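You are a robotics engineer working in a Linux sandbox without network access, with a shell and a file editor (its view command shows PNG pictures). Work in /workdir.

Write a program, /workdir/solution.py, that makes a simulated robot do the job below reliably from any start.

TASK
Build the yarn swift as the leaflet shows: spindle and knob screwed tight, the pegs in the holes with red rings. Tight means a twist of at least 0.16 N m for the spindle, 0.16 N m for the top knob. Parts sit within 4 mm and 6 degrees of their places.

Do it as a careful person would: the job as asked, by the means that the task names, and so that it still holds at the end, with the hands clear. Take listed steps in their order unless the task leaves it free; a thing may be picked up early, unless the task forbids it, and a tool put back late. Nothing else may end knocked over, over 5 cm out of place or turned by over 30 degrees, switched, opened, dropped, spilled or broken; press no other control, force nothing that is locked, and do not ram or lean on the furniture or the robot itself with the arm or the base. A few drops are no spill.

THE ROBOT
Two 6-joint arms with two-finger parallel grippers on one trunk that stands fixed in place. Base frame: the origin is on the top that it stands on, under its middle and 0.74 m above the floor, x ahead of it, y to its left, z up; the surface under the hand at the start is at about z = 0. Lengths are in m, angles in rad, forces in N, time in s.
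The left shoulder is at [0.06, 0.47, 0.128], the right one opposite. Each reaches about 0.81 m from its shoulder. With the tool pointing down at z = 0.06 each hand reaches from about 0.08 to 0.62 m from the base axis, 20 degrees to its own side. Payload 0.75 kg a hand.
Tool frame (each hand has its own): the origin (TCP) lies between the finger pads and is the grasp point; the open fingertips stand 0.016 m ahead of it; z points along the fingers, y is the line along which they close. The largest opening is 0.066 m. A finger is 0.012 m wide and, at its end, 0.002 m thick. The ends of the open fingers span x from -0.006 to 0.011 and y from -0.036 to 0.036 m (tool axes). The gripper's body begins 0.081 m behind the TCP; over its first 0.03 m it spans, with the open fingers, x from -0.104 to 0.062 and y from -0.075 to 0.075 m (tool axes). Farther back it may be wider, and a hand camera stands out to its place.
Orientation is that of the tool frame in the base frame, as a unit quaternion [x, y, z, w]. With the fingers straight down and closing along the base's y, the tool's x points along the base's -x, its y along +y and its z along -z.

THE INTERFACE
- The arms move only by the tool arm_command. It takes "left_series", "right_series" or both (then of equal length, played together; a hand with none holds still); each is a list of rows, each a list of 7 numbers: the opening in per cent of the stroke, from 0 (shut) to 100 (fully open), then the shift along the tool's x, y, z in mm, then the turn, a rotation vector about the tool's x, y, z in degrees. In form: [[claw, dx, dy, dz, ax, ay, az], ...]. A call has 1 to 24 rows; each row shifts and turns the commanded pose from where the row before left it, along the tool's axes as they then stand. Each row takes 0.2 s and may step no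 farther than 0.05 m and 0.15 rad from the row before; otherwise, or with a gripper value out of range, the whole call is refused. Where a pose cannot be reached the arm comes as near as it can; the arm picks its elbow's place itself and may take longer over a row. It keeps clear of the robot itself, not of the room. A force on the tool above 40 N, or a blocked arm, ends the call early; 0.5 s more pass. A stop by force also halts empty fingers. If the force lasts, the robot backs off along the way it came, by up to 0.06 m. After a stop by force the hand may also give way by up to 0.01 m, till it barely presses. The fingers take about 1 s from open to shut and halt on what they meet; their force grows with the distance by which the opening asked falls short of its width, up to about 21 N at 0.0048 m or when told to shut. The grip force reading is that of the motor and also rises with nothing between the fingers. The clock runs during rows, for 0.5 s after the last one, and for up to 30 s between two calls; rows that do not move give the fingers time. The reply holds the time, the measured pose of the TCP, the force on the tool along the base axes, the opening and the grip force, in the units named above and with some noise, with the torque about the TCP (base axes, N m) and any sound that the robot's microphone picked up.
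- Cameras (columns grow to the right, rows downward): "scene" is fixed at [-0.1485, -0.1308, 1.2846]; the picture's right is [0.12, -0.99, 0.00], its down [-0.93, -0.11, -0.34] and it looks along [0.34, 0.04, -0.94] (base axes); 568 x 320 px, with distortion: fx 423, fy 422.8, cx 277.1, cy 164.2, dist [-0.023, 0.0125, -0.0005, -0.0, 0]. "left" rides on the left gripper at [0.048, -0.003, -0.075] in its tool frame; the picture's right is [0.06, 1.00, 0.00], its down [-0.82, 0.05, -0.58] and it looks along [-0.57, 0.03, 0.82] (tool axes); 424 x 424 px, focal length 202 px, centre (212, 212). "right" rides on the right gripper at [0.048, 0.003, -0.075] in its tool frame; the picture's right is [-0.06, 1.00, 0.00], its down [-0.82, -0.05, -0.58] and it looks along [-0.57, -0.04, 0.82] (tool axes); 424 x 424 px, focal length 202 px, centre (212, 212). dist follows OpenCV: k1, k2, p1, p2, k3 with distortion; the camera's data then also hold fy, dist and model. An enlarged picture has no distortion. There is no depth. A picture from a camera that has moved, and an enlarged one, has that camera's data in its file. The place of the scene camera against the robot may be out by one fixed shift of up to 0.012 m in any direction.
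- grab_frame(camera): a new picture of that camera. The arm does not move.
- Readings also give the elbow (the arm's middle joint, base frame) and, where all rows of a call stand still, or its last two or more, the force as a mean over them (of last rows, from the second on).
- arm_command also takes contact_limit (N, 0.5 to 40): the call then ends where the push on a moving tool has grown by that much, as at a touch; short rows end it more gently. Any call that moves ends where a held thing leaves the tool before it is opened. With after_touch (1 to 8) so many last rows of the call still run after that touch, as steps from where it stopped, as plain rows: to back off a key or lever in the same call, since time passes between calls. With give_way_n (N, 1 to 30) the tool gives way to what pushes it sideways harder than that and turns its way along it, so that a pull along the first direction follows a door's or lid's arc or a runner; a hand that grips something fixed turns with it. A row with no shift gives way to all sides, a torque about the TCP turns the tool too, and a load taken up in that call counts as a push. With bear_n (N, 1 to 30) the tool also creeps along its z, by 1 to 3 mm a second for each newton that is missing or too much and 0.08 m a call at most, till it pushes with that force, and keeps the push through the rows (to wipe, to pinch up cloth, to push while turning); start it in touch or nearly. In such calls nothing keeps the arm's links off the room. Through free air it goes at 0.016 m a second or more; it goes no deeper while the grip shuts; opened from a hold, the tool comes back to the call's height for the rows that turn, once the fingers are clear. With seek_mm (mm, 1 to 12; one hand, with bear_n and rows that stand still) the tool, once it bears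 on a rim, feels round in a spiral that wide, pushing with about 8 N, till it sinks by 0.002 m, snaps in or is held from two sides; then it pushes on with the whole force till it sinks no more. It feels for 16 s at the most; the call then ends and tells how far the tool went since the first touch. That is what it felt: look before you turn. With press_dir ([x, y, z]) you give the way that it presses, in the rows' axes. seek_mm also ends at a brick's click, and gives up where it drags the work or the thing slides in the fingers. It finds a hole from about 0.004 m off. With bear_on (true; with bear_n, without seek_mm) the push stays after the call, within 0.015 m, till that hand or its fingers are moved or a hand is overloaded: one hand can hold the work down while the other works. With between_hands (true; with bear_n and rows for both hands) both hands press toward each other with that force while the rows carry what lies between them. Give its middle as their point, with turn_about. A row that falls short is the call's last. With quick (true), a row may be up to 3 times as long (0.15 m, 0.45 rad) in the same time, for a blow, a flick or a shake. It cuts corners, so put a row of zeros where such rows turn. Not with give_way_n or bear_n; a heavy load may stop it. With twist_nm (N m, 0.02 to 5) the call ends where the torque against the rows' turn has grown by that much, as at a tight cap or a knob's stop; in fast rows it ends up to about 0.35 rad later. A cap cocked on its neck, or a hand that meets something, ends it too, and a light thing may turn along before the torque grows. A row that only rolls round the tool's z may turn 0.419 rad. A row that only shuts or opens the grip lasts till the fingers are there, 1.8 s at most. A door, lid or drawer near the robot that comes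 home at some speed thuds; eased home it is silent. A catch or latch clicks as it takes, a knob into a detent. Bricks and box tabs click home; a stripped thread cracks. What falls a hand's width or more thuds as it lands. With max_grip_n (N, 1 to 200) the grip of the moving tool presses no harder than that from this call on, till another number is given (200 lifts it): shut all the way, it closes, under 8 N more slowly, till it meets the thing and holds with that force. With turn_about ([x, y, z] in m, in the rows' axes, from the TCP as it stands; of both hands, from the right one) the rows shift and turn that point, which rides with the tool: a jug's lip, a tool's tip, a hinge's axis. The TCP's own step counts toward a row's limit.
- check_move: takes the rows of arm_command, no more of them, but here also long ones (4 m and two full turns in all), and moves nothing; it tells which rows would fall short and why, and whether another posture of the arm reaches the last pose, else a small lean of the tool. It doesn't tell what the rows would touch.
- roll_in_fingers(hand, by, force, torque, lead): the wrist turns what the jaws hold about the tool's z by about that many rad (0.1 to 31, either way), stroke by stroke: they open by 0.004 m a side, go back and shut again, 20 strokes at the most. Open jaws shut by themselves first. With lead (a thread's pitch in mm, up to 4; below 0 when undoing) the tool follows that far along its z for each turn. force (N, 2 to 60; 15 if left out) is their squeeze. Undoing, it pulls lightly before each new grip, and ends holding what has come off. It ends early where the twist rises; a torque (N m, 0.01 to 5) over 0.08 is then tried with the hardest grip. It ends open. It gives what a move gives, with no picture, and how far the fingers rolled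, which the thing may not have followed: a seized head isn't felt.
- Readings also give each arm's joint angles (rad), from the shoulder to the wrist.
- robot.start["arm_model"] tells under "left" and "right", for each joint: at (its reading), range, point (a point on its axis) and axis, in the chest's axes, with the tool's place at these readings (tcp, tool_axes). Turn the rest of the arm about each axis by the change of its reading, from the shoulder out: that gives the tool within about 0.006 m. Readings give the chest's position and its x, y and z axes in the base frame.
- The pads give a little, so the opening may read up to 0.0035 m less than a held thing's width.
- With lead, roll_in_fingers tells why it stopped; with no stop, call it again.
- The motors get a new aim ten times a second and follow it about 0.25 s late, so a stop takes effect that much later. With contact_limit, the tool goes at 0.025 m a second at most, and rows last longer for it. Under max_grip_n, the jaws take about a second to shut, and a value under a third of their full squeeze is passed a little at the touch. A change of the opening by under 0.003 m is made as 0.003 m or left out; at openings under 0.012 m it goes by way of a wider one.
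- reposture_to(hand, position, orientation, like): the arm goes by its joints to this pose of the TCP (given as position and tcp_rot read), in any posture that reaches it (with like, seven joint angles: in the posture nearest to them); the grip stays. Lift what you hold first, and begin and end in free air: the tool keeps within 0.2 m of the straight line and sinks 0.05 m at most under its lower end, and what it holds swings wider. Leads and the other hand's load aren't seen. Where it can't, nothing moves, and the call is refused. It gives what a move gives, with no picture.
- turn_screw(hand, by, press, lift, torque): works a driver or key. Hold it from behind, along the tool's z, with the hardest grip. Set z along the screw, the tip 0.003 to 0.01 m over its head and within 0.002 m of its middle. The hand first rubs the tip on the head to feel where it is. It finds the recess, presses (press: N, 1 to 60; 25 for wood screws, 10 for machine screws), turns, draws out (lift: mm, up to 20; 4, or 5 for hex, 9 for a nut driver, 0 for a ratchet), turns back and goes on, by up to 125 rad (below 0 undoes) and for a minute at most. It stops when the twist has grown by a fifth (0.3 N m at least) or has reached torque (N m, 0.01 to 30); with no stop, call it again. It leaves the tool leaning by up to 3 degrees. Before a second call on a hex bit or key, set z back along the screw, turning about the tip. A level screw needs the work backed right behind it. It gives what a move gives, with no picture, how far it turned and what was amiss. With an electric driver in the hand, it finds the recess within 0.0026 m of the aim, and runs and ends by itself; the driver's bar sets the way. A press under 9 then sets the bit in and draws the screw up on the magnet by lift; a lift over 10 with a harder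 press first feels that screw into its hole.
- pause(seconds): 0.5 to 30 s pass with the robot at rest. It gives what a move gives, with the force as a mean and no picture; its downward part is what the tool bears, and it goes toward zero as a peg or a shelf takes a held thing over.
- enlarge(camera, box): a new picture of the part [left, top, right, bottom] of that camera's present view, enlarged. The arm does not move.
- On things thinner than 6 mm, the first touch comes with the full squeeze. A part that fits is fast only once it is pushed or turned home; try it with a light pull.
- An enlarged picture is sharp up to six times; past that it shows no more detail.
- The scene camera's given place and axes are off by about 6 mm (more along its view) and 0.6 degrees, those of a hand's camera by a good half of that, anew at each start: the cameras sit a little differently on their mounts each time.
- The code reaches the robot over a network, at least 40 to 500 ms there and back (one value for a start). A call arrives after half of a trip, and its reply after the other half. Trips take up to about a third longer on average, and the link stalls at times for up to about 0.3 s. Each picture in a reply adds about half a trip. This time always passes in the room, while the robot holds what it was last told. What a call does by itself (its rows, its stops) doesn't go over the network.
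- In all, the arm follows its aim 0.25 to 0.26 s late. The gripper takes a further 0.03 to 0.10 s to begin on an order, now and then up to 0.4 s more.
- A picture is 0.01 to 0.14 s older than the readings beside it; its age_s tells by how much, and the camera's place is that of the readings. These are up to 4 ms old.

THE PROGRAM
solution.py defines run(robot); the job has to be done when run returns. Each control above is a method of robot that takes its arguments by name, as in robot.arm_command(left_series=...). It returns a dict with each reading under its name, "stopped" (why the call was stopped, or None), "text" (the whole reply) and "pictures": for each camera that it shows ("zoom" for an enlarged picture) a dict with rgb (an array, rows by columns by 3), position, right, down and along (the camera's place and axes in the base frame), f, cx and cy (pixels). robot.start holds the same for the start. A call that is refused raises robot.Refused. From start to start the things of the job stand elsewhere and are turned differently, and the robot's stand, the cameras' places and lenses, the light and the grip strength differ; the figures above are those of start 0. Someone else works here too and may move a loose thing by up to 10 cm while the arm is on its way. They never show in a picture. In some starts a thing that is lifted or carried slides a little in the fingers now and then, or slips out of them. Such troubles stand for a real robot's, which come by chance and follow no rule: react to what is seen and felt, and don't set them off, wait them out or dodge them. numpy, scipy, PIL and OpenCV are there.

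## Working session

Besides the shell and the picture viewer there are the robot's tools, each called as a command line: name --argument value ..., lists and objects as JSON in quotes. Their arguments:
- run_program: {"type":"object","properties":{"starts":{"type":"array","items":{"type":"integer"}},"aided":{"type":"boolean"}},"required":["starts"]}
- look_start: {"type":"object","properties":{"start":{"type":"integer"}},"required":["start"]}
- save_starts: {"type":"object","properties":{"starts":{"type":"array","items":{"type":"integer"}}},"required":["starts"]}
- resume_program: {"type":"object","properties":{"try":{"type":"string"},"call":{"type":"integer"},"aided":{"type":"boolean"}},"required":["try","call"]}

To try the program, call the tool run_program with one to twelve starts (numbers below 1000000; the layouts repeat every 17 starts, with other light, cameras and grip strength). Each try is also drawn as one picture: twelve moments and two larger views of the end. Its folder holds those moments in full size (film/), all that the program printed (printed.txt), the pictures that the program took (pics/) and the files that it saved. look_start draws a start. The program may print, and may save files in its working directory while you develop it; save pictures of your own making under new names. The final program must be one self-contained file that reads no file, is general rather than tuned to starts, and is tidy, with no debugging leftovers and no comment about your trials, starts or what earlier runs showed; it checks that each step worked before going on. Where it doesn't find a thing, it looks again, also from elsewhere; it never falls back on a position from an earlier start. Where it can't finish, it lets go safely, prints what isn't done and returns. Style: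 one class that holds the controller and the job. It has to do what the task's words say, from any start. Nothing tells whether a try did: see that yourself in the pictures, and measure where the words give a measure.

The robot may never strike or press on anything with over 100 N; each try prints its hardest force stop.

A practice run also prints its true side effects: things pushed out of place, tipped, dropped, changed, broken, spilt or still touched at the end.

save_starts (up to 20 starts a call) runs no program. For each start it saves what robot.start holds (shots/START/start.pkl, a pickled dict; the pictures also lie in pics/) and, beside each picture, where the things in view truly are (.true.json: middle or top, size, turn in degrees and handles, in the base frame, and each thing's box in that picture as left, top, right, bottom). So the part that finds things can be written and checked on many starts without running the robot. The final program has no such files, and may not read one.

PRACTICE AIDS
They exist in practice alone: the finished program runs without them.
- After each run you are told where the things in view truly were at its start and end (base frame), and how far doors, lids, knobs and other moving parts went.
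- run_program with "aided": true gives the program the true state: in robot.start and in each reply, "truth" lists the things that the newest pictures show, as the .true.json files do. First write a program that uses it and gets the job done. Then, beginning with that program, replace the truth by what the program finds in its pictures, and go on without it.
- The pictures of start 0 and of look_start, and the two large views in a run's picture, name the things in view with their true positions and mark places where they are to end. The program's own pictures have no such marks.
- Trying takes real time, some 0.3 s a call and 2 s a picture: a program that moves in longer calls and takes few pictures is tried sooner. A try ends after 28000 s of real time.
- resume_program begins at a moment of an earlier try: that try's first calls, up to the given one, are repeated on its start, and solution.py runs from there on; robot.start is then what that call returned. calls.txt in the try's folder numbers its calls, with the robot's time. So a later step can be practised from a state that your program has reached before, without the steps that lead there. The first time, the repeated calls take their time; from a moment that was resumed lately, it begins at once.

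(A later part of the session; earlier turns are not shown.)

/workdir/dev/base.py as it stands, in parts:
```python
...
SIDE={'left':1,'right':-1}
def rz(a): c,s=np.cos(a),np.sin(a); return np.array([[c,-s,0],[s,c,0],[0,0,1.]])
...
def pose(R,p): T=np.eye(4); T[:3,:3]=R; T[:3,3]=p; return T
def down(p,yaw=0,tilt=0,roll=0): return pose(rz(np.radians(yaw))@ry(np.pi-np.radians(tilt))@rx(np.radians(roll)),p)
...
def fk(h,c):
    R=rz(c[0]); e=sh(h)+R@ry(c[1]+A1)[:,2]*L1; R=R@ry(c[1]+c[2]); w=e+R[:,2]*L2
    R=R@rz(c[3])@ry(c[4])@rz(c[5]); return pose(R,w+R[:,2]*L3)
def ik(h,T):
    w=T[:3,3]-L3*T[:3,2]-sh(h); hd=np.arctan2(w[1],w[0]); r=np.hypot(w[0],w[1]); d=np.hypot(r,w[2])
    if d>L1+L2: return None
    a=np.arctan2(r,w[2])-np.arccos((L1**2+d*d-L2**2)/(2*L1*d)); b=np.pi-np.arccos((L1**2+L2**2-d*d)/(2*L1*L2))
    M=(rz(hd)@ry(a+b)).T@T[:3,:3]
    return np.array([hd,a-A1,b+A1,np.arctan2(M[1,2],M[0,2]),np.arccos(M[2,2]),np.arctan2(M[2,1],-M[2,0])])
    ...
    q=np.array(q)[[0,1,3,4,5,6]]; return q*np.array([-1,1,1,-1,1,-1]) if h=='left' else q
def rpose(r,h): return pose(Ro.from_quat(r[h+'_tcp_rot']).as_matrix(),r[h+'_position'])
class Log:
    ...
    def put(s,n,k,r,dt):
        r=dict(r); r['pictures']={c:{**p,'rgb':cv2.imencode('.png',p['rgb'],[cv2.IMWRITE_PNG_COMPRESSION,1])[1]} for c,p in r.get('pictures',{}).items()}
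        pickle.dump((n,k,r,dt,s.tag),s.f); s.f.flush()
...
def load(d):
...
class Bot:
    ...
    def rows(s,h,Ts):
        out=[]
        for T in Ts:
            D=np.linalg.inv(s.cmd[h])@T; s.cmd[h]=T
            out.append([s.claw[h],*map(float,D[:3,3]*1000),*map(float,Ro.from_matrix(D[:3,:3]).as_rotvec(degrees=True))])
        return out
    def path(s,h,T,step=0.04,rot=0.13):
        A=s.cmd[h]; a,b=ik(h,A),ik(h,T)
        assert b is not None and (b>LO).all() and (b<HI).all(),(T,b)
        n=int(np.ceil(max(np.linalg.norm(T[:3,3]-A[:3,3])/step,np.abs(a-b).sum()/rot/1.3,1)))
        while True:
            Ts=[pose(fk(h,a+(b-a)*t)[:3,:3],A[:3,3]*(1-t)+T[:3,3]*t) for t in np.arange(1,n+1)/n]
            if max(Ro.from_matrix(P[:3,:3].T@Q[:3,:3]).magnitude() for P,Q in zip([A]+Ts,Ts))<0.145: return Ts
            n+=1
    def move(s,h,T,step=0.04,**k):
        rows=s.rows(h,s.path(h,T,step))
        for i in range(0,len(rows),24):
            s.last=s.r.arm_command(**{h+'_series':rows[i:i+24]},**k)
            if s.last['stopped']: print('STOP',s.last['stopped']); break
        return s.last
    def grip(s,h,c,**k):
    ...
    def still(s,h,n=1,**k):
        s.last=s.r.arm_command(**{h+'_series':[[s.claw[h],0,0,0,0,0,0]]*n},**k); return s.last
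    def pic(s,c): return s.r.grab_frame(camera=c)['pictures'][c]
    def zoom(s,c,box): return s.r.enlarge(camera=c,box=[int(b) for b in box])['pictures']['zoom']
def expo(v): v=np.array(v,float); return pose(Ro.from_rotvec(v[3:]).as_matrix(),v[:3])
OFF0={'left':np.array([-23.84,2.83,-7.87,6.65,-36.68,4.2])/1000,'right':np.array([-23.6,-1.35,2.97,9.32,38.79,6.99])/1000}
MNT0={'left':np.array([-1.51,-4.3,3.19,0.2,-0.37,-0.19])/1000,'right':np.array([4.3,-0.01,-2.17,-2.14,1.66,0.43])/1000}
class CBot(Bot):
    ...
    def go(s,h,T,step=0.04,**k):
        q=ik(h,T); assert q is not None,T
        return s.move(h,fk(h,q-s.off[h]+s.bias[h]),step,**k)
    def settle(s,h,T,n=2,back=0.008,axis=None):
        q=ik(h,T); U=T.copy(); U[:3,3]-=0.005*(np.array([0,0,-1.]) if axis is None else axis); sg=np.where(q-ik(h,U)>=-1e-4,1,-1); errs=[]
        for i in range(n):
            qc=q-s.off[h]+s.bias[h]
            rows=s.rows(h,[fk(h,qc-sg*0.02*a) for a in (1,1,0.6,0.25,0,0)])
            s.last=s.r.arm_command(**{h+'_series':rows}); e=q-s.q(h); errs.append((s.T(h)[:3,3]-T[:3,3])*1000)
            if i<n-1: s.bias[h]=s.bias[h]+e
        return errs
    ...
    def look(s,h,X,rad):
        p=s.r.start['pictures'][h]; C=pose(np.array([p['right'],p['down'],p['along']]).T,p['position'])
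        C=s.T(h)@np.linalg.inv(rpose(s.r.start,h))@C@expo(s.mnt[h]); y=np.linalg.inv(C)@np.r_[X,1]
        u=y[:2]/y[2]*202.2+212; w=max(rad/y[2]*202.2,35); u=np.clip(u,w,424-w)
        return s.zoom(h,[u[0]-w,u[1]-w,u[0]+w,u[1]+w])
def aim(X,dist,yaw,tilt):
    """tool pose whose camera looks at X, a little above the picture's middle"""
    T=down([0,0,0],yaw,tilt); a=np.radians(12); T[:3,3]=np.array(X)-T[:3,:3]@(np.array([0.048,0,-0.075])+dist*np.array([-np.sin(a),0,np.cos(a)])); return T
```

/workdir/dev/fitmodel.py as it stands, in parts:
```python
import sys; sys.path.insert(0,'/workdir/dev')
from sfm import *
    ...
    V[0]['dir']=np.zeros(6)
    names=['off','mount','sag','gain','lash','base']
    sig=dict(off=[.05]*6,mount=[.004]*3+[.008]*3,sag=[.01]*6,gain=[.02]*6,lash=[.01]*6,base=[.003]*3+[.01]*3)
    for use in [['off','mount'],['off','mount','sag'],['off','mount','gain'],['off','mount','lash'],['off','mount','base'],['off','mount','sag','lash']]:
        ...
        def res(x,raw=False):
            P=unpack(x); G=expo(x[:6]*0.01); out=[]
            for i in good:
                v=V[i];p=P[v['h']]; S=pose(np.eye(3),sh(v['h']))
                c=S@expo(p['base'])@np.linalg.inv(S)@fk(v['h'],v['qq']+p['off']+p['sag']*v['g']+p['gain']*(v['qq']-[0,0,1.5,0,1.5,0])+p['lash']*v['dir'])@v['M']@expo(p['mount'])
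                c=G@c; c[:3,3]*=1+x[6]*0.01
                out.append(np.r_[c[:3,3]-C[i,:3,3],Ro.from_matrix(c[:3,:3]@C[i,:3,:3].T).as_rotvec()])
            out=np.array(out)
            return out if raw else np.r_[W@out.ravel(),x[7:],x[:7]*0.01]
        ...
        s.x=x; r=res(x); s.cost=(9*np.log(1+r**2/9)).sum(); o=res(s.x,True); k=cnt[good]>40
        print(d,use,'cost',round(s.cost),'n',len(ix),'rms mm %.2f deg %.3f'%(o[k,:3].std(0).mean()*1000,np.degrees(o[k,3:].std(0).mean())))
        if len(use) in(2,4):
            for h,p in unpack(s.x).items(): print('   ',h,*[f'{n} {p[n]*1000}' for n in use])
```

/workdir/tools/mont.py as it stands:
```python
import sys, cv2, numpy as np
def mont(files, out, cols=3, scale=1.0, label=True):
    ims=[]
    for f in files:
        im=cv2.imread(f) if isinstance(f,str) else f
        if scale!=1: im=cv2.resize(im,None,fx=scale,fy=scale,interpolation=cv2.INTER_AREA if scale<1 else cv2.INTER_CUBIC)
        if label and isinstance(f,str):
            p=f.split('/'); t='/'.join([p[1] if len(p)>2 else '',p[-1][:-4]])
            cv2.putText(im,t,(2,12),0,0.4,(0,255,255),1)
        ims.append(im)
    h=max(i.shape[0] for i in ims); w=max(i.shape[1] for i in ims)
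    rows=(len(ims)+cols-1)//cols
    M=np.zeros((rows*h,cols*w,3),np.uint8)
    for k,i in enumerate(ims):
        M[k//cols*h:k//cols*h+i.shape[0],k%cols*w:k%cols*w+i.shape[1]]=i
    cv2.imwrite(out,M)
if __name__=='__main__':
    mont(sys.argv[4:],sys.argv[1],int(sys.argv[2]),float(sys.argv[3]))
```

View /workdir/view/a.png

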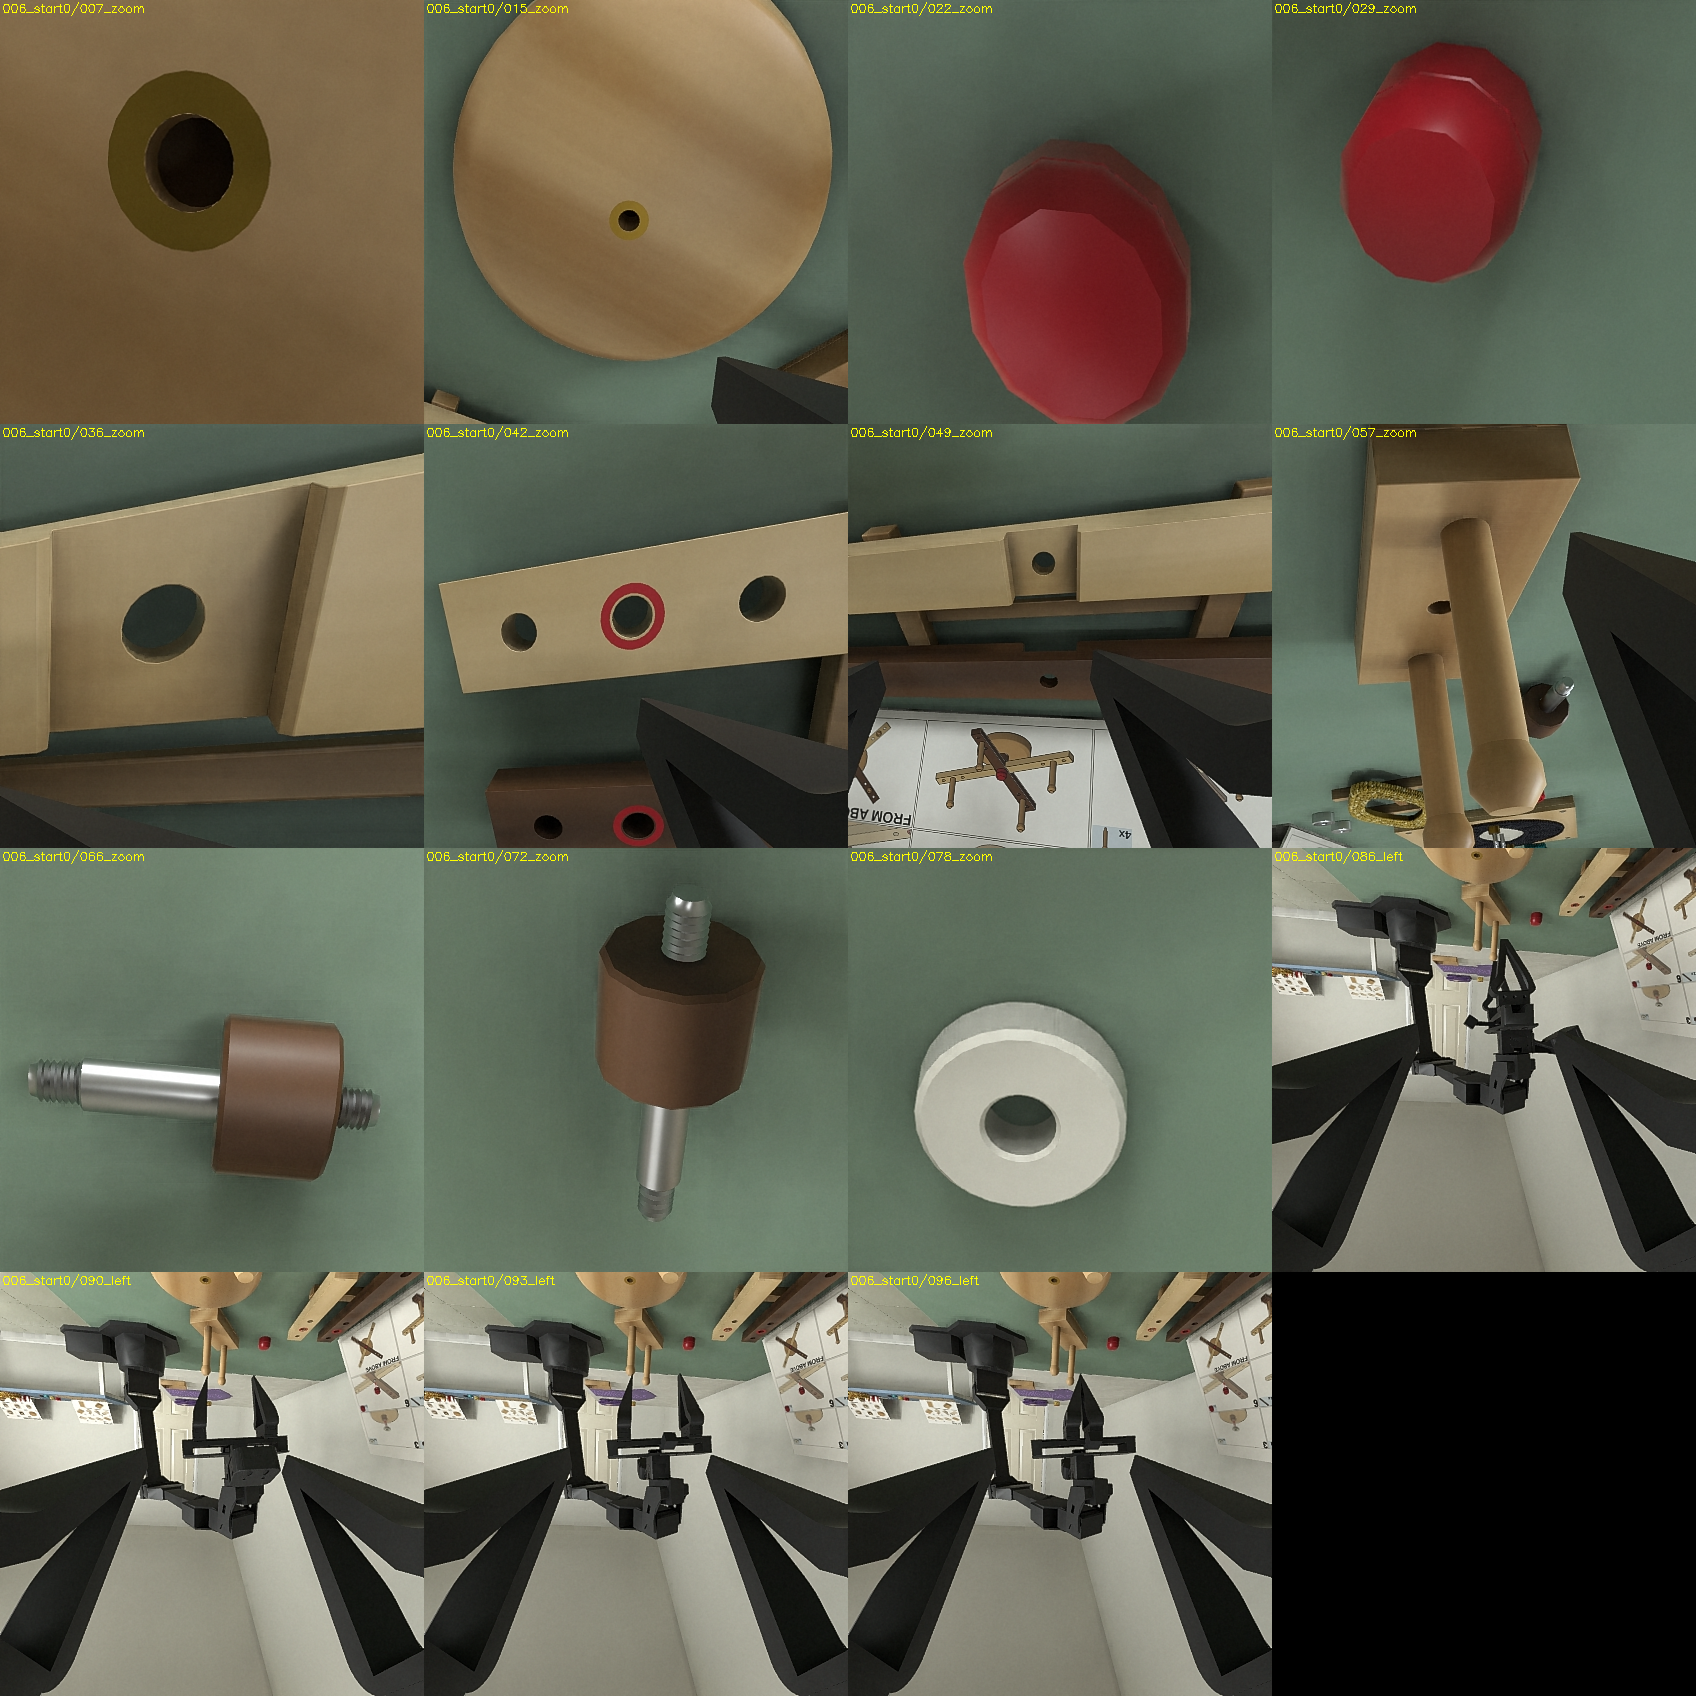

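```bash
cd /workdir; cat > dev/ortho.py <<'EOF'
import sys; sys.path.insert(0,'/workdir/dev'); sys.path.insert(0,'/workdir/tools')
from base import *
from mont import mont
def shots(d,off=OFF0,mnt=MNT0):
    out=[]
    for n,k,r,dt,tag in load(d):
        if 't' in r: last=r
        if n in('grab_frame','enlarge') and k['camera']!='scene':
            h=k['camera']; p=list(r['pictures'].values())[0]
            C=pose(np.array([p['right'],p['down'],p['along']]).T,p['position']); Tr=rpose(last,h)
            TT={g:fk(g,ik(g,rpose(last,g))+off[g]) for g in SIDE}
            p['C']=TT[h]@np.linalg.inv(Tr)@C@expo(mnt[h]); p['tag']=tag; p['TT']=TT; p['h']=h; p['r']=last; out.append(p)
    return out
def proj(p,X):
    y=(np.asarray(X)-p['C'][:3,3])@p['C'][:3,:3]; return y[...,:2]/y[...,2:]*p['f']+[p['cx'],p['cy']]
def ortho(p,O,ex,ey,half,n=500,step=0.005):
    g=(np.arange(n)+.5-n/2)*2*half/n; X=np.array(O)+g[None,:,None]*np.array(ex)+g[:,None,None]*np.array(ey)
    u=(proj(p,X)-.5).astype(np.float32); im=cv2.remap(p['rgb'],u[...,0],u[...,1],cv2.INTER_LINEAR)[...,::-1].copy(); o=im.copy()
    for k in range(-int(half/step),int(half/step)+1):
        c=int(round(n/2+k*step/half*n/2)); col=(255,255,0) if k%2==0 else (160,160,0)
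        cv2.line(o,(c,0),(c,n),col); cv2.line(o,(0,c),(n,c),col)
    im=cv2.addWeighted(im,.75,o,.25,0)
    for k in range(-int(half/step),int(half/step)+1):
        c=int(round(n/2+k*step/half*n/2))
        if k%2==0: cv2.putText(im,'%g'%round(k*step*1000,1),(c-8,10),0,.33,(255,0,255)); cv2.putText(im,'%g'%round(k*step*1000,1),(0,c+4),0,.33,(255,0,255))
    return im
EOF
python3 - <<'EOF'
import sys; sys.path.insert(0,'/workdir/dev')
from ortho import *
L=load('runs/006_start0')
for n,k,r,dt,tag in L[-5:]:
    print(n,r.get('stopped'),r.get('right_position'),r.get('right_joint angles'),len(k.get('right_series',[])), [x for x in r['text'].split('\n') if not x.startswith(('left_','right_','chest','t:'))])
S={p['tag']:p for p in shots('runs/006_start0')}
ex,ey,ez=np.eye(3); a=rz(np.radians(-86)); s=rz(np.radians(-112+90))
ims=[ortho(S['foot hole'],[0.237,-0.147,0.034],ex,-ey,0.0125,step=0.001),
ortho(S['pale notch'],[0.417,-0.111,0.021],a[:,0],-a[:,1],0.025,step=0.0025),
ortho(S['pale end'],np.array([0.417,-0.111,0.03])+a[:,0]*0.155,a[:,0],-a[:,1],0.05),
ortho(S['spindle'],[0.253,0.215,0.015],s[:,1],s[:,0],0.04,step=0.0025),
ortho(S['washer'],[0.53,0.14,0.008],ex,-ey,0.025,step=0.0025),
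ortho(S['peg'],[0.27,0.0,0.061],rz(np.radians(-10))[:,0],-ez,0.06)]
mont(ims,'view/a.png',3)
EOF
```

```text
arm_command None [0.2781, -0.1209, 0.1678] [1.018, 0.311, 0.0, 1.365, -0.012, 1.642, 2.618] 1 ["right joints allow a turn about the tool's z of: [0.349, -5.585]"]
arm_command None [0.278, -0.1211, 0.1677] [1.019, 0.309, 0.0, 1.367, -0.012, 1.642, 2.62] 0 ["left joints allow a turn about the tool's z of: [2.967, -2.967]"]
arm_command None [0.278, -0.1211, 0.1676] [1.019, 0.309, 0.0, 1.367, -0.012, 1.641, 2.62] 0 ["left joints allow a turn about the tool's z of: [3.665, -2.269]"]
arm_command None [0.2592, -0.1502, 0.1012] [1.021, 0.253, 0.0, 1.679, -0.014, 1.395, 0.717] 15 ["right joints allow a turn about the tool's z of: [2.269, -3.665]"]
arm_command None [0.26, -0.1503, 0.1073] [1.019, 0.237, 0.0, 1.679, -0.014, 1.396, 0.705] 6 ["right joints allow a turn about the tool's z of: [2.269, -3.665]"]
```

View /workdir/view/a.png

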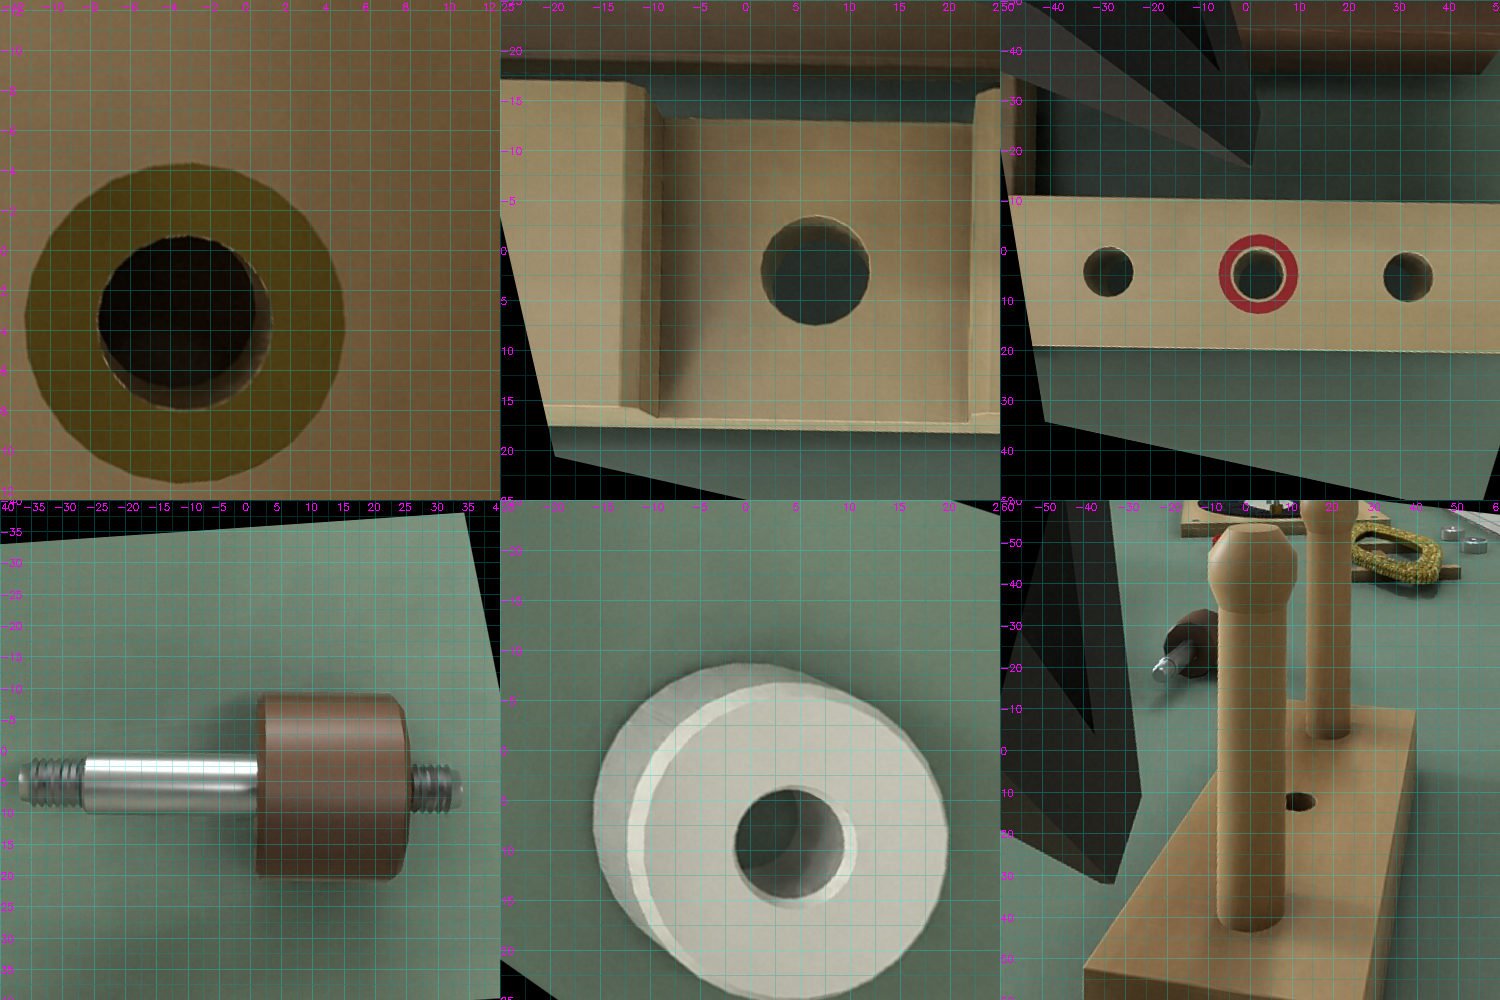

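```bash
cd /workdir; cat > dev/track.py <<'EOF'
import sys; sys.path.insert(0,'/workdir/dev')
from base import *
np.set_printoptions(precision=2,suppress=True,linewidth=200)
L=load(sys.argv[1]); cmd={h:rpose(L[0][2],h) for h in SIDE}; prev={h:np.zeros(3) for h in SIDE}; t=0
for i,(n,k,r,dt,tag) in enumerate(L):
    if n!='arm_command': continue
    for h in SIDE:
        if h+'_series' not in k: continue
        for w in k[h+'_series']: cmd[h]=cmd[h]@pose(Ro.from_rotvec(w[4:],degrees=True).as_matrix(),np.array(w[1:4])/1000)
        T=rpose(r,h); e=(T[:3,3]-cmd[h][:3,3])*1000
        if np.linalg.norm(e-prev[h])>6: print(i,h,len(k[h+'_series']),'dt %.1f'%(r['t']-t),'cmd',cmd[h][:3,3],ik(h,cmd[h]),'err',e,np.degrees(Ro.from_matrix(T[:3,:3].T@cmd[h][:3,:3]).magnitude()).round(1),r['stopped'],[x for x in r['text'].split('\n') if not x.startswith(('left_','right_','chest','t:')) and 'allow' not in x])
        prev[h]=e
    t=r['t']
EOF
python3 dev/track.py runs/006_start0; python3 dev/track.py runs/005_start0 | head -8
```

```text
4 right 5 dt 2.0 cmd [ 0.26 -0.12  0.08] [1.01 0.31 1.66 0.07 1.29 0.43] err [2.06 0.67 3.36] 0.7 None []
7 right 5 dt 2.5 cmd [ 0.26 -0.12  0.2 ] [1.01 0.22 1.38 0.06 1.64 0.47] err [ 1.37 -0.98 -8.08] 1.3 None []
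8 right 24 dt 3.9 cmd [ 0.15 -0.18  0.2 ] [ 1.63 -0.38  2.16 -0.61  1.17  1.28] err [51.29 27.24 -4.86] 20.1 None ["right hand out of reach, approached as far as the arm can: row 15 (row 15: the arm would meet the robot's body; short by 0.005 m and 0.035 rad)"]
9 right 4 dt 1.1 cmd [ 0.13 -0.19  0.2 ] [ 1.75 -0.48  2.28 -0.72  1.12  1.43] err [69.16 37.57 -5.24] 27.8 None ["right hand out of reach, approached as far as the arm can: row 1 (row 1: the arm would meet the robot's body; short by 0.005 m and 0.035 rad)"]
10 right 4 dt 1.1 cmd [ 0.13 -0.19  0.15] [ 1.75 -0.42  2.42 -0.8   0.97  1.59] err [70.13 37.62 48.37] 27.5 None ["right hand out of reach, approached as far as the arm can: row 1 (row 1: the arm would meet the robot's body; short by 0.014 m and 0.0 rad)"]
13 right 18 dt 5.2 cmd [ 0.2  -0.16  0.2 ] [ 1.33 -0.1   1.81 -0.33  1.37  0.9 ] err [82.77 36.52 16.55] 26.9 None []
14 right 21 dt 5.1 cmd [ 0.38 -0.41  0.2 ] [ 0.12 -0.22  1.91  0.12  1.28  2.34] err [54.64 24.58 57.58] 27.6 None []
15 right 6 dt 2.1 cmd [ 0.38 -0.41  0.08] [ 0.12 -0.09  2.2   0.15  0.87  2.27] err [ 19.04 -13.3   74.42] 26.7 None []
18 right 14 dt 4.0 cmd [ 0.4  -0.42  0.2 ] [ 0.24  0.06  1.62 -0.17  1.65  2.61] err [40.46 13.69 42.89] 20.7 None ['right hand out of reach, approached as far as the arm can: row 12 (row 12: joint 5 at its end (1 is at the shoulder); short by 0.006 m and 0.017 rad)']
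19 right 23 dt 5.5 cmd [ 0.34 -0.36  0.2 ] [ 0.64 -0.42  2.17 -0.48  1.09  1.11] err [49.68 20.8  37.65] 21.7 None []
20 right 6 dt 2.1 cmd [ 0.34 -0.36  0.12] [ 0.64 -0.33  2.38 -0.58  0.82  1.29] err [27.5  4.4 44. ] 21.6 None []
23 right 11 dt 3.8 cmd [ 0.37 -0.36  0.2 ] [ 0.65 -0.11  1.87 -0.5   1.44  1.03] err [42.83 19.1  32.43] 20.8 None []
24 right 12 dt 3.1 cmd [ 0.41 -0.1   0.2 ] [ 0.9   0.38  1.16 -0.21  1.39  0.88] err [ 54.2  -32.76 -37.11] 24.2 None ['right hand out of reach, approached as far as the arm can: row 11 (row 11: the arm is stretched; short by 0.013 m and 0.017 rad)']
25 right 4 dt 1.8 cmd [ 0.41 -0.1   0.11] [ 0.9   0.42  1.41 -0.23  1.11  0.94] err [ 30.46 -55.64 -36.8 ] 24.5 None []
28 right 14 dt 3.4 cmd [ 0.44 -0.15  0.2 ] [ 0.8   0.69  0.66 -0.27  1.99  0.77] err [ 37.22  -7.66 -70.99] 8.7 None ['right hand out of reach, approached as far as the arm can: row 9 (row 9: joint 5 at its end (1 is at the shoulder); short by 0.008 m and 0.035 rad)']
29 right 15 dt 3.9 cmd [ 0.45 -0.25  0.2 ] [ 0.51  0.26  1.32 -0.01  1.52  0.48] err [ 18.72 -14.9  -52.58] 13.7 None []
30 right 4 dt 1.7 cmd [ 0.45 -0.25  0.11] [ 0.51  0.3   1.55 -0.01  1.24  0.48] err [  7.05 -29.25 -44.44] 13.0 None []
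33 right 7 dt 2.9 cmd [ 0.45 -0.28  0.2 ] [ 0.5   0.37  1.17 -0.12  1.75  0.5 ] err [ 14.55 -15.27 -42.  ] 12.7 None []
34 right 11 dt 3.2 cmd [ 0.38 -0.09  0.2 ] [ 0.97  0.3   1.3  -0.3   1.3   0.98] err [ 28.25 -16.39 -73.99] 14.1 None []
38 right 7 dt 2.9 cmd [ 0.41 -0.11  0.2 ] [ 0.92  0.5   0.97 -0.31  1.64  0.88] err [ 23.67 -16.3  -69.98] 13.0 None []
39 right 24 dt 5.8 cmd [ 0.3  -0.09  0.2 ] [ 0.89 -0.03  1.81  0.37  0.88 -0.44] err [ 30.55 -10.07 -66.67] 14.1 None []
40 right 9 dt 2.7 cmd [ 0.25 -0.09  0.2 ] [ 0.97 -0.18  2.07  0.56  0.56 -0.82] err [ 33.05  -8.   -60.93] 13.8 None []
41 right 4 dt 1.7 cmd [ 0.25 -0.09  0.16] [ 0.97 -0.13  2.15  0.7   0.45 -0.98] err [ 27.47 -14.13 -50.86] 12.7 None []
44 right 24 dt 6.4 cmd [ 0.25 -0.18  0.24] [ 0.96 -0.11  1.64  0.05  1.52  0.78] err [ 31.22   0.9  -41.56] 13.0 None []
48 left 5 dt 1.9 cmd [0.28 0.21 0.08] [-0.8   0.19  1.85 -0.1   1.33 -0.41] err [ 1.93 -0.28  5.3 ] 1.0 None []
51 left 5 dt 2.6 cmd [0.28 0.21 0.2 ] [-0.8   0.08  1.59 -0.1   1.69 -0.45] err [-1.77 -0.24 -4.16] 0.9 None []
53 left 4 dt 1.7 cmd [0.26 0.26 0.13] [-0.58 -0.18  2.16 -0.39  1.16  1.51] err [ 0.92 -0.82  6.18] 0.8 None []
56 left 4 dt 2.4 cmd [0.26 0.26 0.2 ] [-0.57 -0.25  1.99 -0.36  1.38  1.42] err [-2.01  1.07 -5.55] 1.0 None []
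58 left 4 dt 1.7 cmd [0.49 0.18 0.11] [-0.61  0.35  1.54  0.06  0.86 -0.15] err [2.24 0.62 5.33] 1.0 None []
61 left 15 dt 4.5 cmd [0.25 0.16 0.25] [-1.01  0.04  1.45 -0.01  1.69  0.53] err [ 2.25  0.91 -7.28] 0.8 None []
62 right 4 dt 1.7 cmd [ 0.25 -0.12  0.22] [ 1.08  0.1   1.47 -0.01  1.53  1.05] err [ 30.38  -5.1  -53.34] 13.4 None []
63 left 24 dt 5.7 cmd [0.25 0.12 0.25] [-0.66 -0.15  2.03 -1.18  1.09  1.59] err [-0.14  0.61 -1.4 ] 0.4 None []
76 left 24 dt 5.7 cmd [0.25 0.26 0.25] [-0.58 -0.3   1.86 -0.38  1.56 -0.01] err [-1.09  3.26 -5.38] 0.9 None []
78 right 15 dt 3.9 cmd [ 0.23 -0.14  0.15] [ 1.09  0.06  1.76 -0.01  1.28  0.71] err [ 24.34 -14.09 -49.34] 13.7 None []
79 right 6 dt 2.1 cmd [ 0.23 -0.14  0.15] [ 1.09  0.06  1.76 -0.01  1.28  0.71] err [ 25.14 -14.19 -43.24] 12.6 None []
15 right 17 dt 4.9 cmd [0.34 0.03 0.23] [ 1.06  0.71  0.52 -0.01  1.68  1.05] err [ 3.33 -3.05 -0.24] 1.0 None []
18 right 20 dt 5.6 cmd [ 0.34 -0.37  0.24] [ 0.34 -0.2   1.74 -0.    1.6   1.41] err [ 3.91  4.2  -0.75] 0.4 None []
28 right 18 dt 5.1 cmd [ 0.38 -0.28  0.19] [0.34 0.14 1.59 0.36 1.6  1.54] err [ 1.19  3.56 -3.79] 0.6 None []
80 right 15 dt 4.6 cmd [ 0.36 -0.1   0.17] [0.88 0.42 1.17 0.   1.55 1.62] err [ 1.43  3.39 -6.87] 1.1 None []
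83 right 7 dt 2.9 cmd [ 0.3  -0.07  0.18] [0.79 0.53 1.11 0.59 1.74 1.7 ] err [3.33 2.33 3.23] 1.1 None []
86 right 8 dt 3.2 cmd [ 0.37 -0.18  0.24] [0.75 0.24 1.21 0.   1.7  1.86] err [ 1.37  3.42 -5.05] 0.6 None []
89 right 24 dt 6.3 cmd [ 0.17 -0.37  0.18] [ 1.33 -0.89  2.46 -0.44  1.45  2.09] err [0.69 1.26 0.86] 1.1 None []
90 right 1 dt 1.1 cmd [ 0.17 -0.37  0.18] [ 1.42 -0.95  2.49 -0.47  1.5   2.16] err [9.08 8.56 3.16] 2.0 None ["right hand out of reach, approached as far as the arm can: row 1 (row 1: the arm would meet the robot's body; short by 0.011 m and 0.035 rad)"]
```

```bash
cd /workdir; cat > dev/t1.py <<'EOF'
import sys; sys.path.insert(0,'/workdir/dev')
from ortho import *
np.set_printoptions(precision=1,suppress=True,linewidth=200)
a=rz(np.radians(-86))
marks={'foot':[0.237,-0.147,0.034],'rack':[0.287,0.047,0.024],'p+185':np.array([0.417,-0.111,0.03])+a[:,0]*.185,'p-185':np.array([0.417,-0.111,0.03])-a[:,0]*.185,'p-125':np.array([0.417,-0.111,0.03])-a[:,0]*.125}
S=shots('runs/005_start0')
for name,X in marks.items():
    X=np.array(X); out={'left':[],'right':[]}
    for p in S:
        y=(X-p['C'][:3,3])@p['C'][:3,:3]; u=proj(p,X)
        if y[2]<0.05 or not(10<u[0]<414 and 10<u[1]<(165 if not 150<u[0]<250 else 300)): continue
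        g=(np.arange(100)-49.5)*0.0003; P=X+g[None,:,None]*[1,0,0]+g[:,None,None]*[0,1,0]
        uu=(proj(p,P)-.5).astype(np.float32); im=cv2.remap(p['rgb'][...,0].astype(np.float32),uu[...,0],uu[...,1],cv2.INTER_LINEAR)
        s=cv2.GaussianBlur(im,(0,0),8)-cv2.GaussianBlur(im,(0,0),22); j,i=np.unravel_index(s[20:80,20:80].argmin(),(60,60))
        if s[20:80,20:80].min()<-15: out[p['h']].append((g[i+20]*1000,g[j+20]*1000))
    for h in out:
        if out[h]: print(name,h,len(out[h]),np.median(out[h],0),np.std(out[h],0))
EOF
python3 dev/t1.py
```

```text
foot left 2 [-3.3 -3.3] [0.8 1. ]
foot right 15 [-3.1 -3.8] [0.5 0.2]
rack left 13 [ 1.1 -4. ] [0.3 0.2]
rack right 7 [ 0.7 -4. ] [0.9 2. ]
p+185 left 1 [-7.6 -0.7] [0. 0.]
p+185 right 12 [-5.8 -1.9] [0.3 0.4]
p-185 left 10 [ 2.4 -8.8] [0.3 0. ]
p-185 right 3 [ 1.9 -8.8] [0.2 0. ]
p-125 left 7 [ 1.1 -8.8] [0.2 0. ]
p-125 right 4 [ 0.6 -8.8] [0.1 0. ]
```

```bash
cd /workdir; python3 - <<'EOF'
s=open('dev/fitmodel.py').read()
s=s.replace("names=['off','mount','sag','gain','lash','base']","names=['off','mount','sag','gain','lash','base','shift','link','tool']")
s=s.replace("base=[.003]*3+[.01]*3)","base=[.01]*3+[.01]*3,shift=[.01]*3+[1e-9]*3,link=[.003]*6,tool=[.005]*3+[1e-9]*3)")
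s=s.replace("c=S@expo(p['base'])@","c=S@expo(p['base']+p['shift'])@")
s=s.replace("c=G@c;","q=v['qq']; R1=rz(q[0]); R2=R1@ry(q[1]+A1); R3=R1@ry(q[1]+q[2]); c[:3,3]+=R2[:,2]*p['link'][0]+R3[:,2]*p['link'][1]+R1[:,0]*p['link'][2]+R1[:,1]*p['link'][3]; c=G@c;")
import re
s=re.sub(r"for use in \[\[.*\]\]:","for use in [['off','mount','shift'],['off','mount','base'],['off','mount','shift','link'],['off','mount','shift','sag'],['off','mount','shift','lash'],['off','mount','shift','gain']]:",s)
s=s.replace("if len(use) in(2,4):","if len(use)==3:").replace("print(d,use,","print(use[2:],")
open('dev/fitmodel.py','w').write(s)
EOF
time python3 dev/fitmodel.py runs/005_start0 runs/005_start17 runs/005_start6 | cut -c1-230 | tr -s ' '
```

```text
['shift'] cost 360 n 234 rms mm 1.13 deg 0.144
 left off [-21.05 2.65 -8.16 6.47 -36.81 3.65] mount [-1.6 -4.22 2.94 0. -0.19 -0.07] shift [-1.69 0.54 -0.59 0. 0. -0. ]
 right off [-19.24 -0.65 3.13 9.57 38.24 7.69] mount [ 4.38 -0.02 -2.12 -1.99 1.67 0.17] shift [ 1.69 -0.54 0.59 -0. -0. -0. ]
['base'] cost 321 n 234 rms mm 0.96 deg 0.111
 left off [-20.6 -2.56 -7.75 7.31 -36.81 3.38] mount [-1.81 -4.57 2.83 -1.08 0.54 0.25] base [-1.65 0.53 -0.83 1.15 4.92 -0.81]
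 right off [-18.68 2.13 3.29 10.63 38.26 6.72] mount [ 4.4 0.07 -2.06 -1.85 1.23 0.64] base [ 1.65 -0.53 0.83 -0.36 -4.92 -0.74]
['shift', 'link'] cost 343 n 234 rms mm 1.12 deg 0.144
['shift', 'sag'] cost 347 n 234 rms mm 1.10 deg 0.140
['shift', 'lash'] cost 349 n 234 rms mm 1.09 deg 0.140
['shift', 'gain'] cost 340 n 234 rms mm 1.08 deg 0.137
['shift'] cost 459 n 240 rms mm 0.88 deg 0.116
 left off [-19.53 2.93 -8.62 6.74 -36.08 -3.73] mount [ 1.01 1.4 -4.88 1.47 2.76 0.99] shift [-1.59 0.4 -1.03 0. 0. -0. ]
 right off [-18.26 0.05 2.35 10.19 37.15 7.37] mount [ 1.68 1.33 0.75 4.64 -2.53 -3.1 ] shift [ 1.59 -0.4 1.03 -0. -0. -0. ]
['base'] cost 390 n 240 rms mm 0.98 deg 0.089
 left off [-19.32 -2.55 -8.93 8.22 -35.35 -4.53] mount [ 0.92 0.99 -4.89 0.5 2.67 1.76] base [-1.56 0.38 -1.24 0.75 6.49 -0.76]
 right off [-17.92 4.81 2.53 11.46 37.09 6.75] mount [ 1.7 1.48 0.79 5.11 -2.88 -2.82] base [ 1.56 -0.38 1.24 0.41 -6.49 -0.71]
['shift', 'link'] cost 447 n 240 rms mm 0.80 deg 0.117
['shift', 'sag'] cost 444 n 240 rms mm 0.92 deg 0.110
['shift', 'lash'] cost 434 n 240 rms mm 0.83 deg 0.114
['shift', 'gain'] cost 437 n 240 rms mm 0.91 deg 0.109
['shift'] cost 446 n 246 rms mm 0.93 deg 0.105
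 left off [ 16. -2.21 2.59 -60.67 -4.63 28.59] mount [ 0.55 -2. -6.45 -1.19 -0.3 0.79] shift [ 1.06 1.13 0.6 -0. -0. 0. ]
 right off [ 9.14 -1.51 -1.37 -33.45 -6.75 -60.04] mount [-0.64 -0.32 2.65 -2.49 1.06 -0.15] shift [-1.06 -1.13 -0.6 0. 0. 0. ]
['base'] cost 397 n 246 rms mm 0.98 deg 0.110
 left off [ 15.37 4.12 1.84 -61.18 -4.11 28.41] mount [ 0.75 -1.68 -6.47 -0.48 -1.01 0.61] base [ 1.03 1.12 1.09 -1.85 -5.3 0.61]
 right off [ 9.05 -4.95 -1.64 -34.65 -6.44 -59.91] mount [-0.62 -0.46 2.61 -3.04 1.02 -0.16] base [-1.03 -1.12 -1.09 0.82 5.3 0.36]
['shift', 'link'] cost 440 n 246 rms mm 0.91 deg 0.105
['shift', 'sag'] cost 430 n 246 rms mm 0.92 deg 0.100
['shift', 'lash'] cost 438 n 246 rms mm 0.93 deg 0.105
['shift', 'gain'] cost 429 n 246 rms mm 0.90 deg 0.102
real	0m47.198s
user	0m54.931s
sys	0m0.466s
```

```bash
cd /workdir; python3 - <<'EOF'
s=open('dev/base.py').read()
s=s.replace("""            if s.last['stopped']: print('STOP',s.last['stopped']); break
""","""            if s.last['stopped'] or 'out of reach' in s.last['text']:
                print('STOP',s.last['stopped'],extra(s.last)); s.cmd[h]=rpose(s.last,h); break
""")
s+='''
def extra(r): return [x for x in r['text'].split('\\n') if not x.startswith(('left_','right_','chest','t:')) and 'allow' not in x]
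def mine(X):
    X=np.array(X,float); return rz(-0.022)@(X-[0.06,0,0])+[0.06,0,0]
'''
open('dev/base.py','w').write(s)
EOF
cat > solution.py <<'EOF'
import sys; sys.path.insert(0,'/workdir/dev')
from base import *
def run(robot):
    b=CBot(robot); out=open('out.txt','w'); np.set_printoptions(precision=2,suppress=True)
    h='right'
    def dither(T,amp=0.02,n=6):
        q=ik(h,T)-b.off[h]+b.bias[h]; sg=np.array([1,1,-1,1,1,1])
        b.last=b.r.arm_command(right_series=b.rows(h,[fk(h,q+sg*amp*(-1)**i*(1-i/n)) for i in range(n+1) for _ in range(2)]))
        return (b.T(h)[:3,3]-T[:3,3])*1000
    b.go('left',down([0.25,0.3,0.25],0))
    for p in [[0.237,-0.147,0.15],[0.237,-0.145,0.15],[0.235,-0.145,0.15],[0.35,-0.05,0.15],[0.25,-0.25,0.16]]:
        T=down(p,20); b.go(h,T); print('settle',*b.settle(h,T,4),file=out)
        for i in range(3):
            T[2,3]-=0.006; b.go(h,T,0.003); print('   down',(b.T(h)[:3,3]-T[:3,3])*1000,file=out,end='')
        b.still(h,4); print('   wait',(b.T(h)[:3,3]-T[:3,3])*1000,file=out); b.bias[h][:]=0
    for p in [[0.237,-0.147,0.15],[0.237,-0.145,0.15],[0.35,-0.05,0.15]]:
        T=down(p,20); b.go(h,T); print('dither',file=out,end='')
        for i in range(3):
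            print(dither(T),file=out,end=''); b.bias[h]+=ik(h,T)-b.q(h)
        print(file=out); b.bias[h][:]=0
    out.flush()
    b.go(h,down([0.27,-0.1,0.2],0))
    T=down([0.27,0.17,0.27],-90,70); b.go('left',down([0.27,0.17,0.27],-90)); b.go('left',T)
    b.go('left',aim([0.27,-0.1,0.29],0.33,-90,80))
    for yaw in [0,90,180,-90]:
        if yaw==-90: b.go(h,down([0.27,-0.1,0.2],0))
        b.go(h,down([0.27,-0.1,0.2],yaw)); b.still(h,2); b.r.tag='hand%d'%yaw; b.look('left',[0.27,-0.1,0.28],0.12)
        b.r.tag='tips%d'%yaw; b.look('left',[0.27,-0.1,0.22],0.06)
    b.r.tag=''
    b.go('left',down([0.25,0.3,0.25],0))
EOF
```

```text
(no output)
```

run_program --starts '[0]'

```text
start 0: the program ran to its end; ended at 177 s after 82 calls; force stops 0; side effects: none; picture: runs/007_start0/film.png
truly, at the start (base frame, m): swift foot middle [0.237, -0.147, 0.017], turned 88.0 degrees; thick washer middle [0.53, 0.14, 0.004], turned -84.0 degrees; pale arm middle [0.417, -0.111, 0.021], turned -86.0 degrees; dark arm middle [0.481, -0.106, 0.021], turned -86.0 degrees; yarn peg middle [0.304, 0.094, 0.061], turned 70.0 degrees; yarn peg middle [0.27, 0.0, 0.061], turned 70.0 degrees; yarn peg middle [0.244, -0.303, 0.061], turned 115.0 degrees; yarn peg middle [0.287, -0.394, 0.061], turned 115.0 degrees; spindle middle [0.253, 0.215, 0.015], turned -112.0 degrees; top knob middle [0.389, -0.392, 0.012], turned -100.0 degrees; spindle rack middle [0.287, 0.047, 0.012], turned -110.0 degrees; arm rest middle [0.449, -0.108, 0.006], turned -86.0 degrees; peg holder middle [0.266, -0.349, 0.012], turned -65.0 degrees; leaflet middle [0.638, -0.136, 0.133], turned -87.0 degrees
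truly, at the end (base frame, m): swift foot middle [0.237, -0.147, 0.017], turned 88.0 degrees; thick washer middle [0.53, 0.14, 0.004], turned -84.0 degrees; pale arm middle [0.417, -0.111, 0.021], turned -86.0 degrees; dark arm middle [0.481, -0.106, 0.021], turned -86.0 degrees; yarn peg middle [0.304, 0.094, 0.061], turned 70.0 degrees; yarn peg middle [0.27, 0.0, 0.061], turned 70.0 degrees; yarn peg middle [0.244, -0.303, 0.061], turned 115.0 degrees; yarn peg middle [0.287, -0.394, 0.061], turned 115.0 degrees; spindle middle [0.253, 0.215, 0.015], turned -112.0 degrees; top knob middle [0.389, -0.392, 0.012], turned -100.0 degrees; spindle rack middle [0.287, 0.047, 0.012], turned -110.0 degrees; arm rest middle [0.449, -0.108, 0.006], turned -86.0 degrees; eye white middle [0.298, 0.429, 0.006], turned -90.0 degrees; peg holder middle [0.266, -0.349, 0.012], turned -65.0 degrees; lid frame middle [0.413, 0.455, 0.015], turned -90.0 degrees; frame rest middle [0.413, 0.455, 0.005], turned -90.0 degrees
```

```bash
cd /workdir; d=$(ls -dt runs/* | head -1); cat $d/out.txt; python3 - $d <<'EOF'
import sys; sys.path.insert(0,'/workdir/dev')
from ortho import *
S={p['tag']:p for p in shots(sys.argv[1])}
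ims=[]
for t,half,zc,st in [('hand',0.125,-0.1,0.01),('tips',0.05,-0.03,0.005)]:
  for y,ax in [(0,0),(90,1),(-90,1)]:
    p=S[t+str(y)]; T=p['TT']['right']; q=dict(p); q['rgb']=(255*(p['rgb']/255.)**0.6).astype(np.uint8)
    ims.append(ortho(q,T[:3,3]+T[:3,2]*zc,T[:3,ax],T[:3,2],half,n=560,step=st))
mont(ims,'view/a.png',3)
EOF
```

```text
settle [ 2.86 -0.27  3.86] [ 0.35  0.09 -0.74] [-0.48 -0.17  0.27] [ 1.39 -0.39  1.94]
   down [2.02 0.48 0.36]   down [ 1.1  -0.72  0.56]   down [ 0.14 -0.33  0.37]   wait [-0.07 -0.42 -0.02]
settle [ 3.85 -1.47  2.19] [-0.95  0.28 -0.18] [-0.3  -0.3   0.19] [0.24 1.49 1.35]
   down [0.24 1.58 2.05]   down [0.15 1.57 2.05]   down [-0.14  1.56  1.36]   wait [-0.35  1.47  1.07]
settle [ 2.73 -1.16  3.74] [ 1.09 -0.59  1.19] [-1.44 -0.08 -1.6 ] [ 1.09 -0.18  1.03]
   down [0.54 0.61 0.44]   down [0.74 0.79 2.04]   down [-0.06 -0.01  1.16]   wait [-0.16 -0.21  0.86]
settle [ 3.12 -0.87 -6.88] [ 1.51 -0.41 -2.29] [-0.54  0.1   0.68] [-0.4  -1.28  0.54]
   down [ 0.03 -0.2   3.68]   down [ 0.03 -0.21  3.28]   down [-0.07 -0.02  4.77]   wait [-0.17 -0.11  4.77]
settle [ 1.91 -0.07  3.25] [ 0.2  -0.24  0.25] [ 0.76 -0.72  0.24] [0.39 0.28 0.98]
   down [0.31 0.66 1.96]   down [0.1  0.25 1.27]   down [-0.3   0.14  0.09]   wait [-0.5   0.04 -0.21]
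dither[ 0.86 -0.13 -2.2 ][-1.33 -2.97  0.68][ 1.66  1.58 -1.07]
dither[-0.26 -0.64 -0.13][ 0.6   0.89 -4.18][0.24 0.68 1.81]
dither[ 0.43  2.46 -5.4 ][ 0.31 -4.59  4.51][ 1.06  0.98 -4.24]
```

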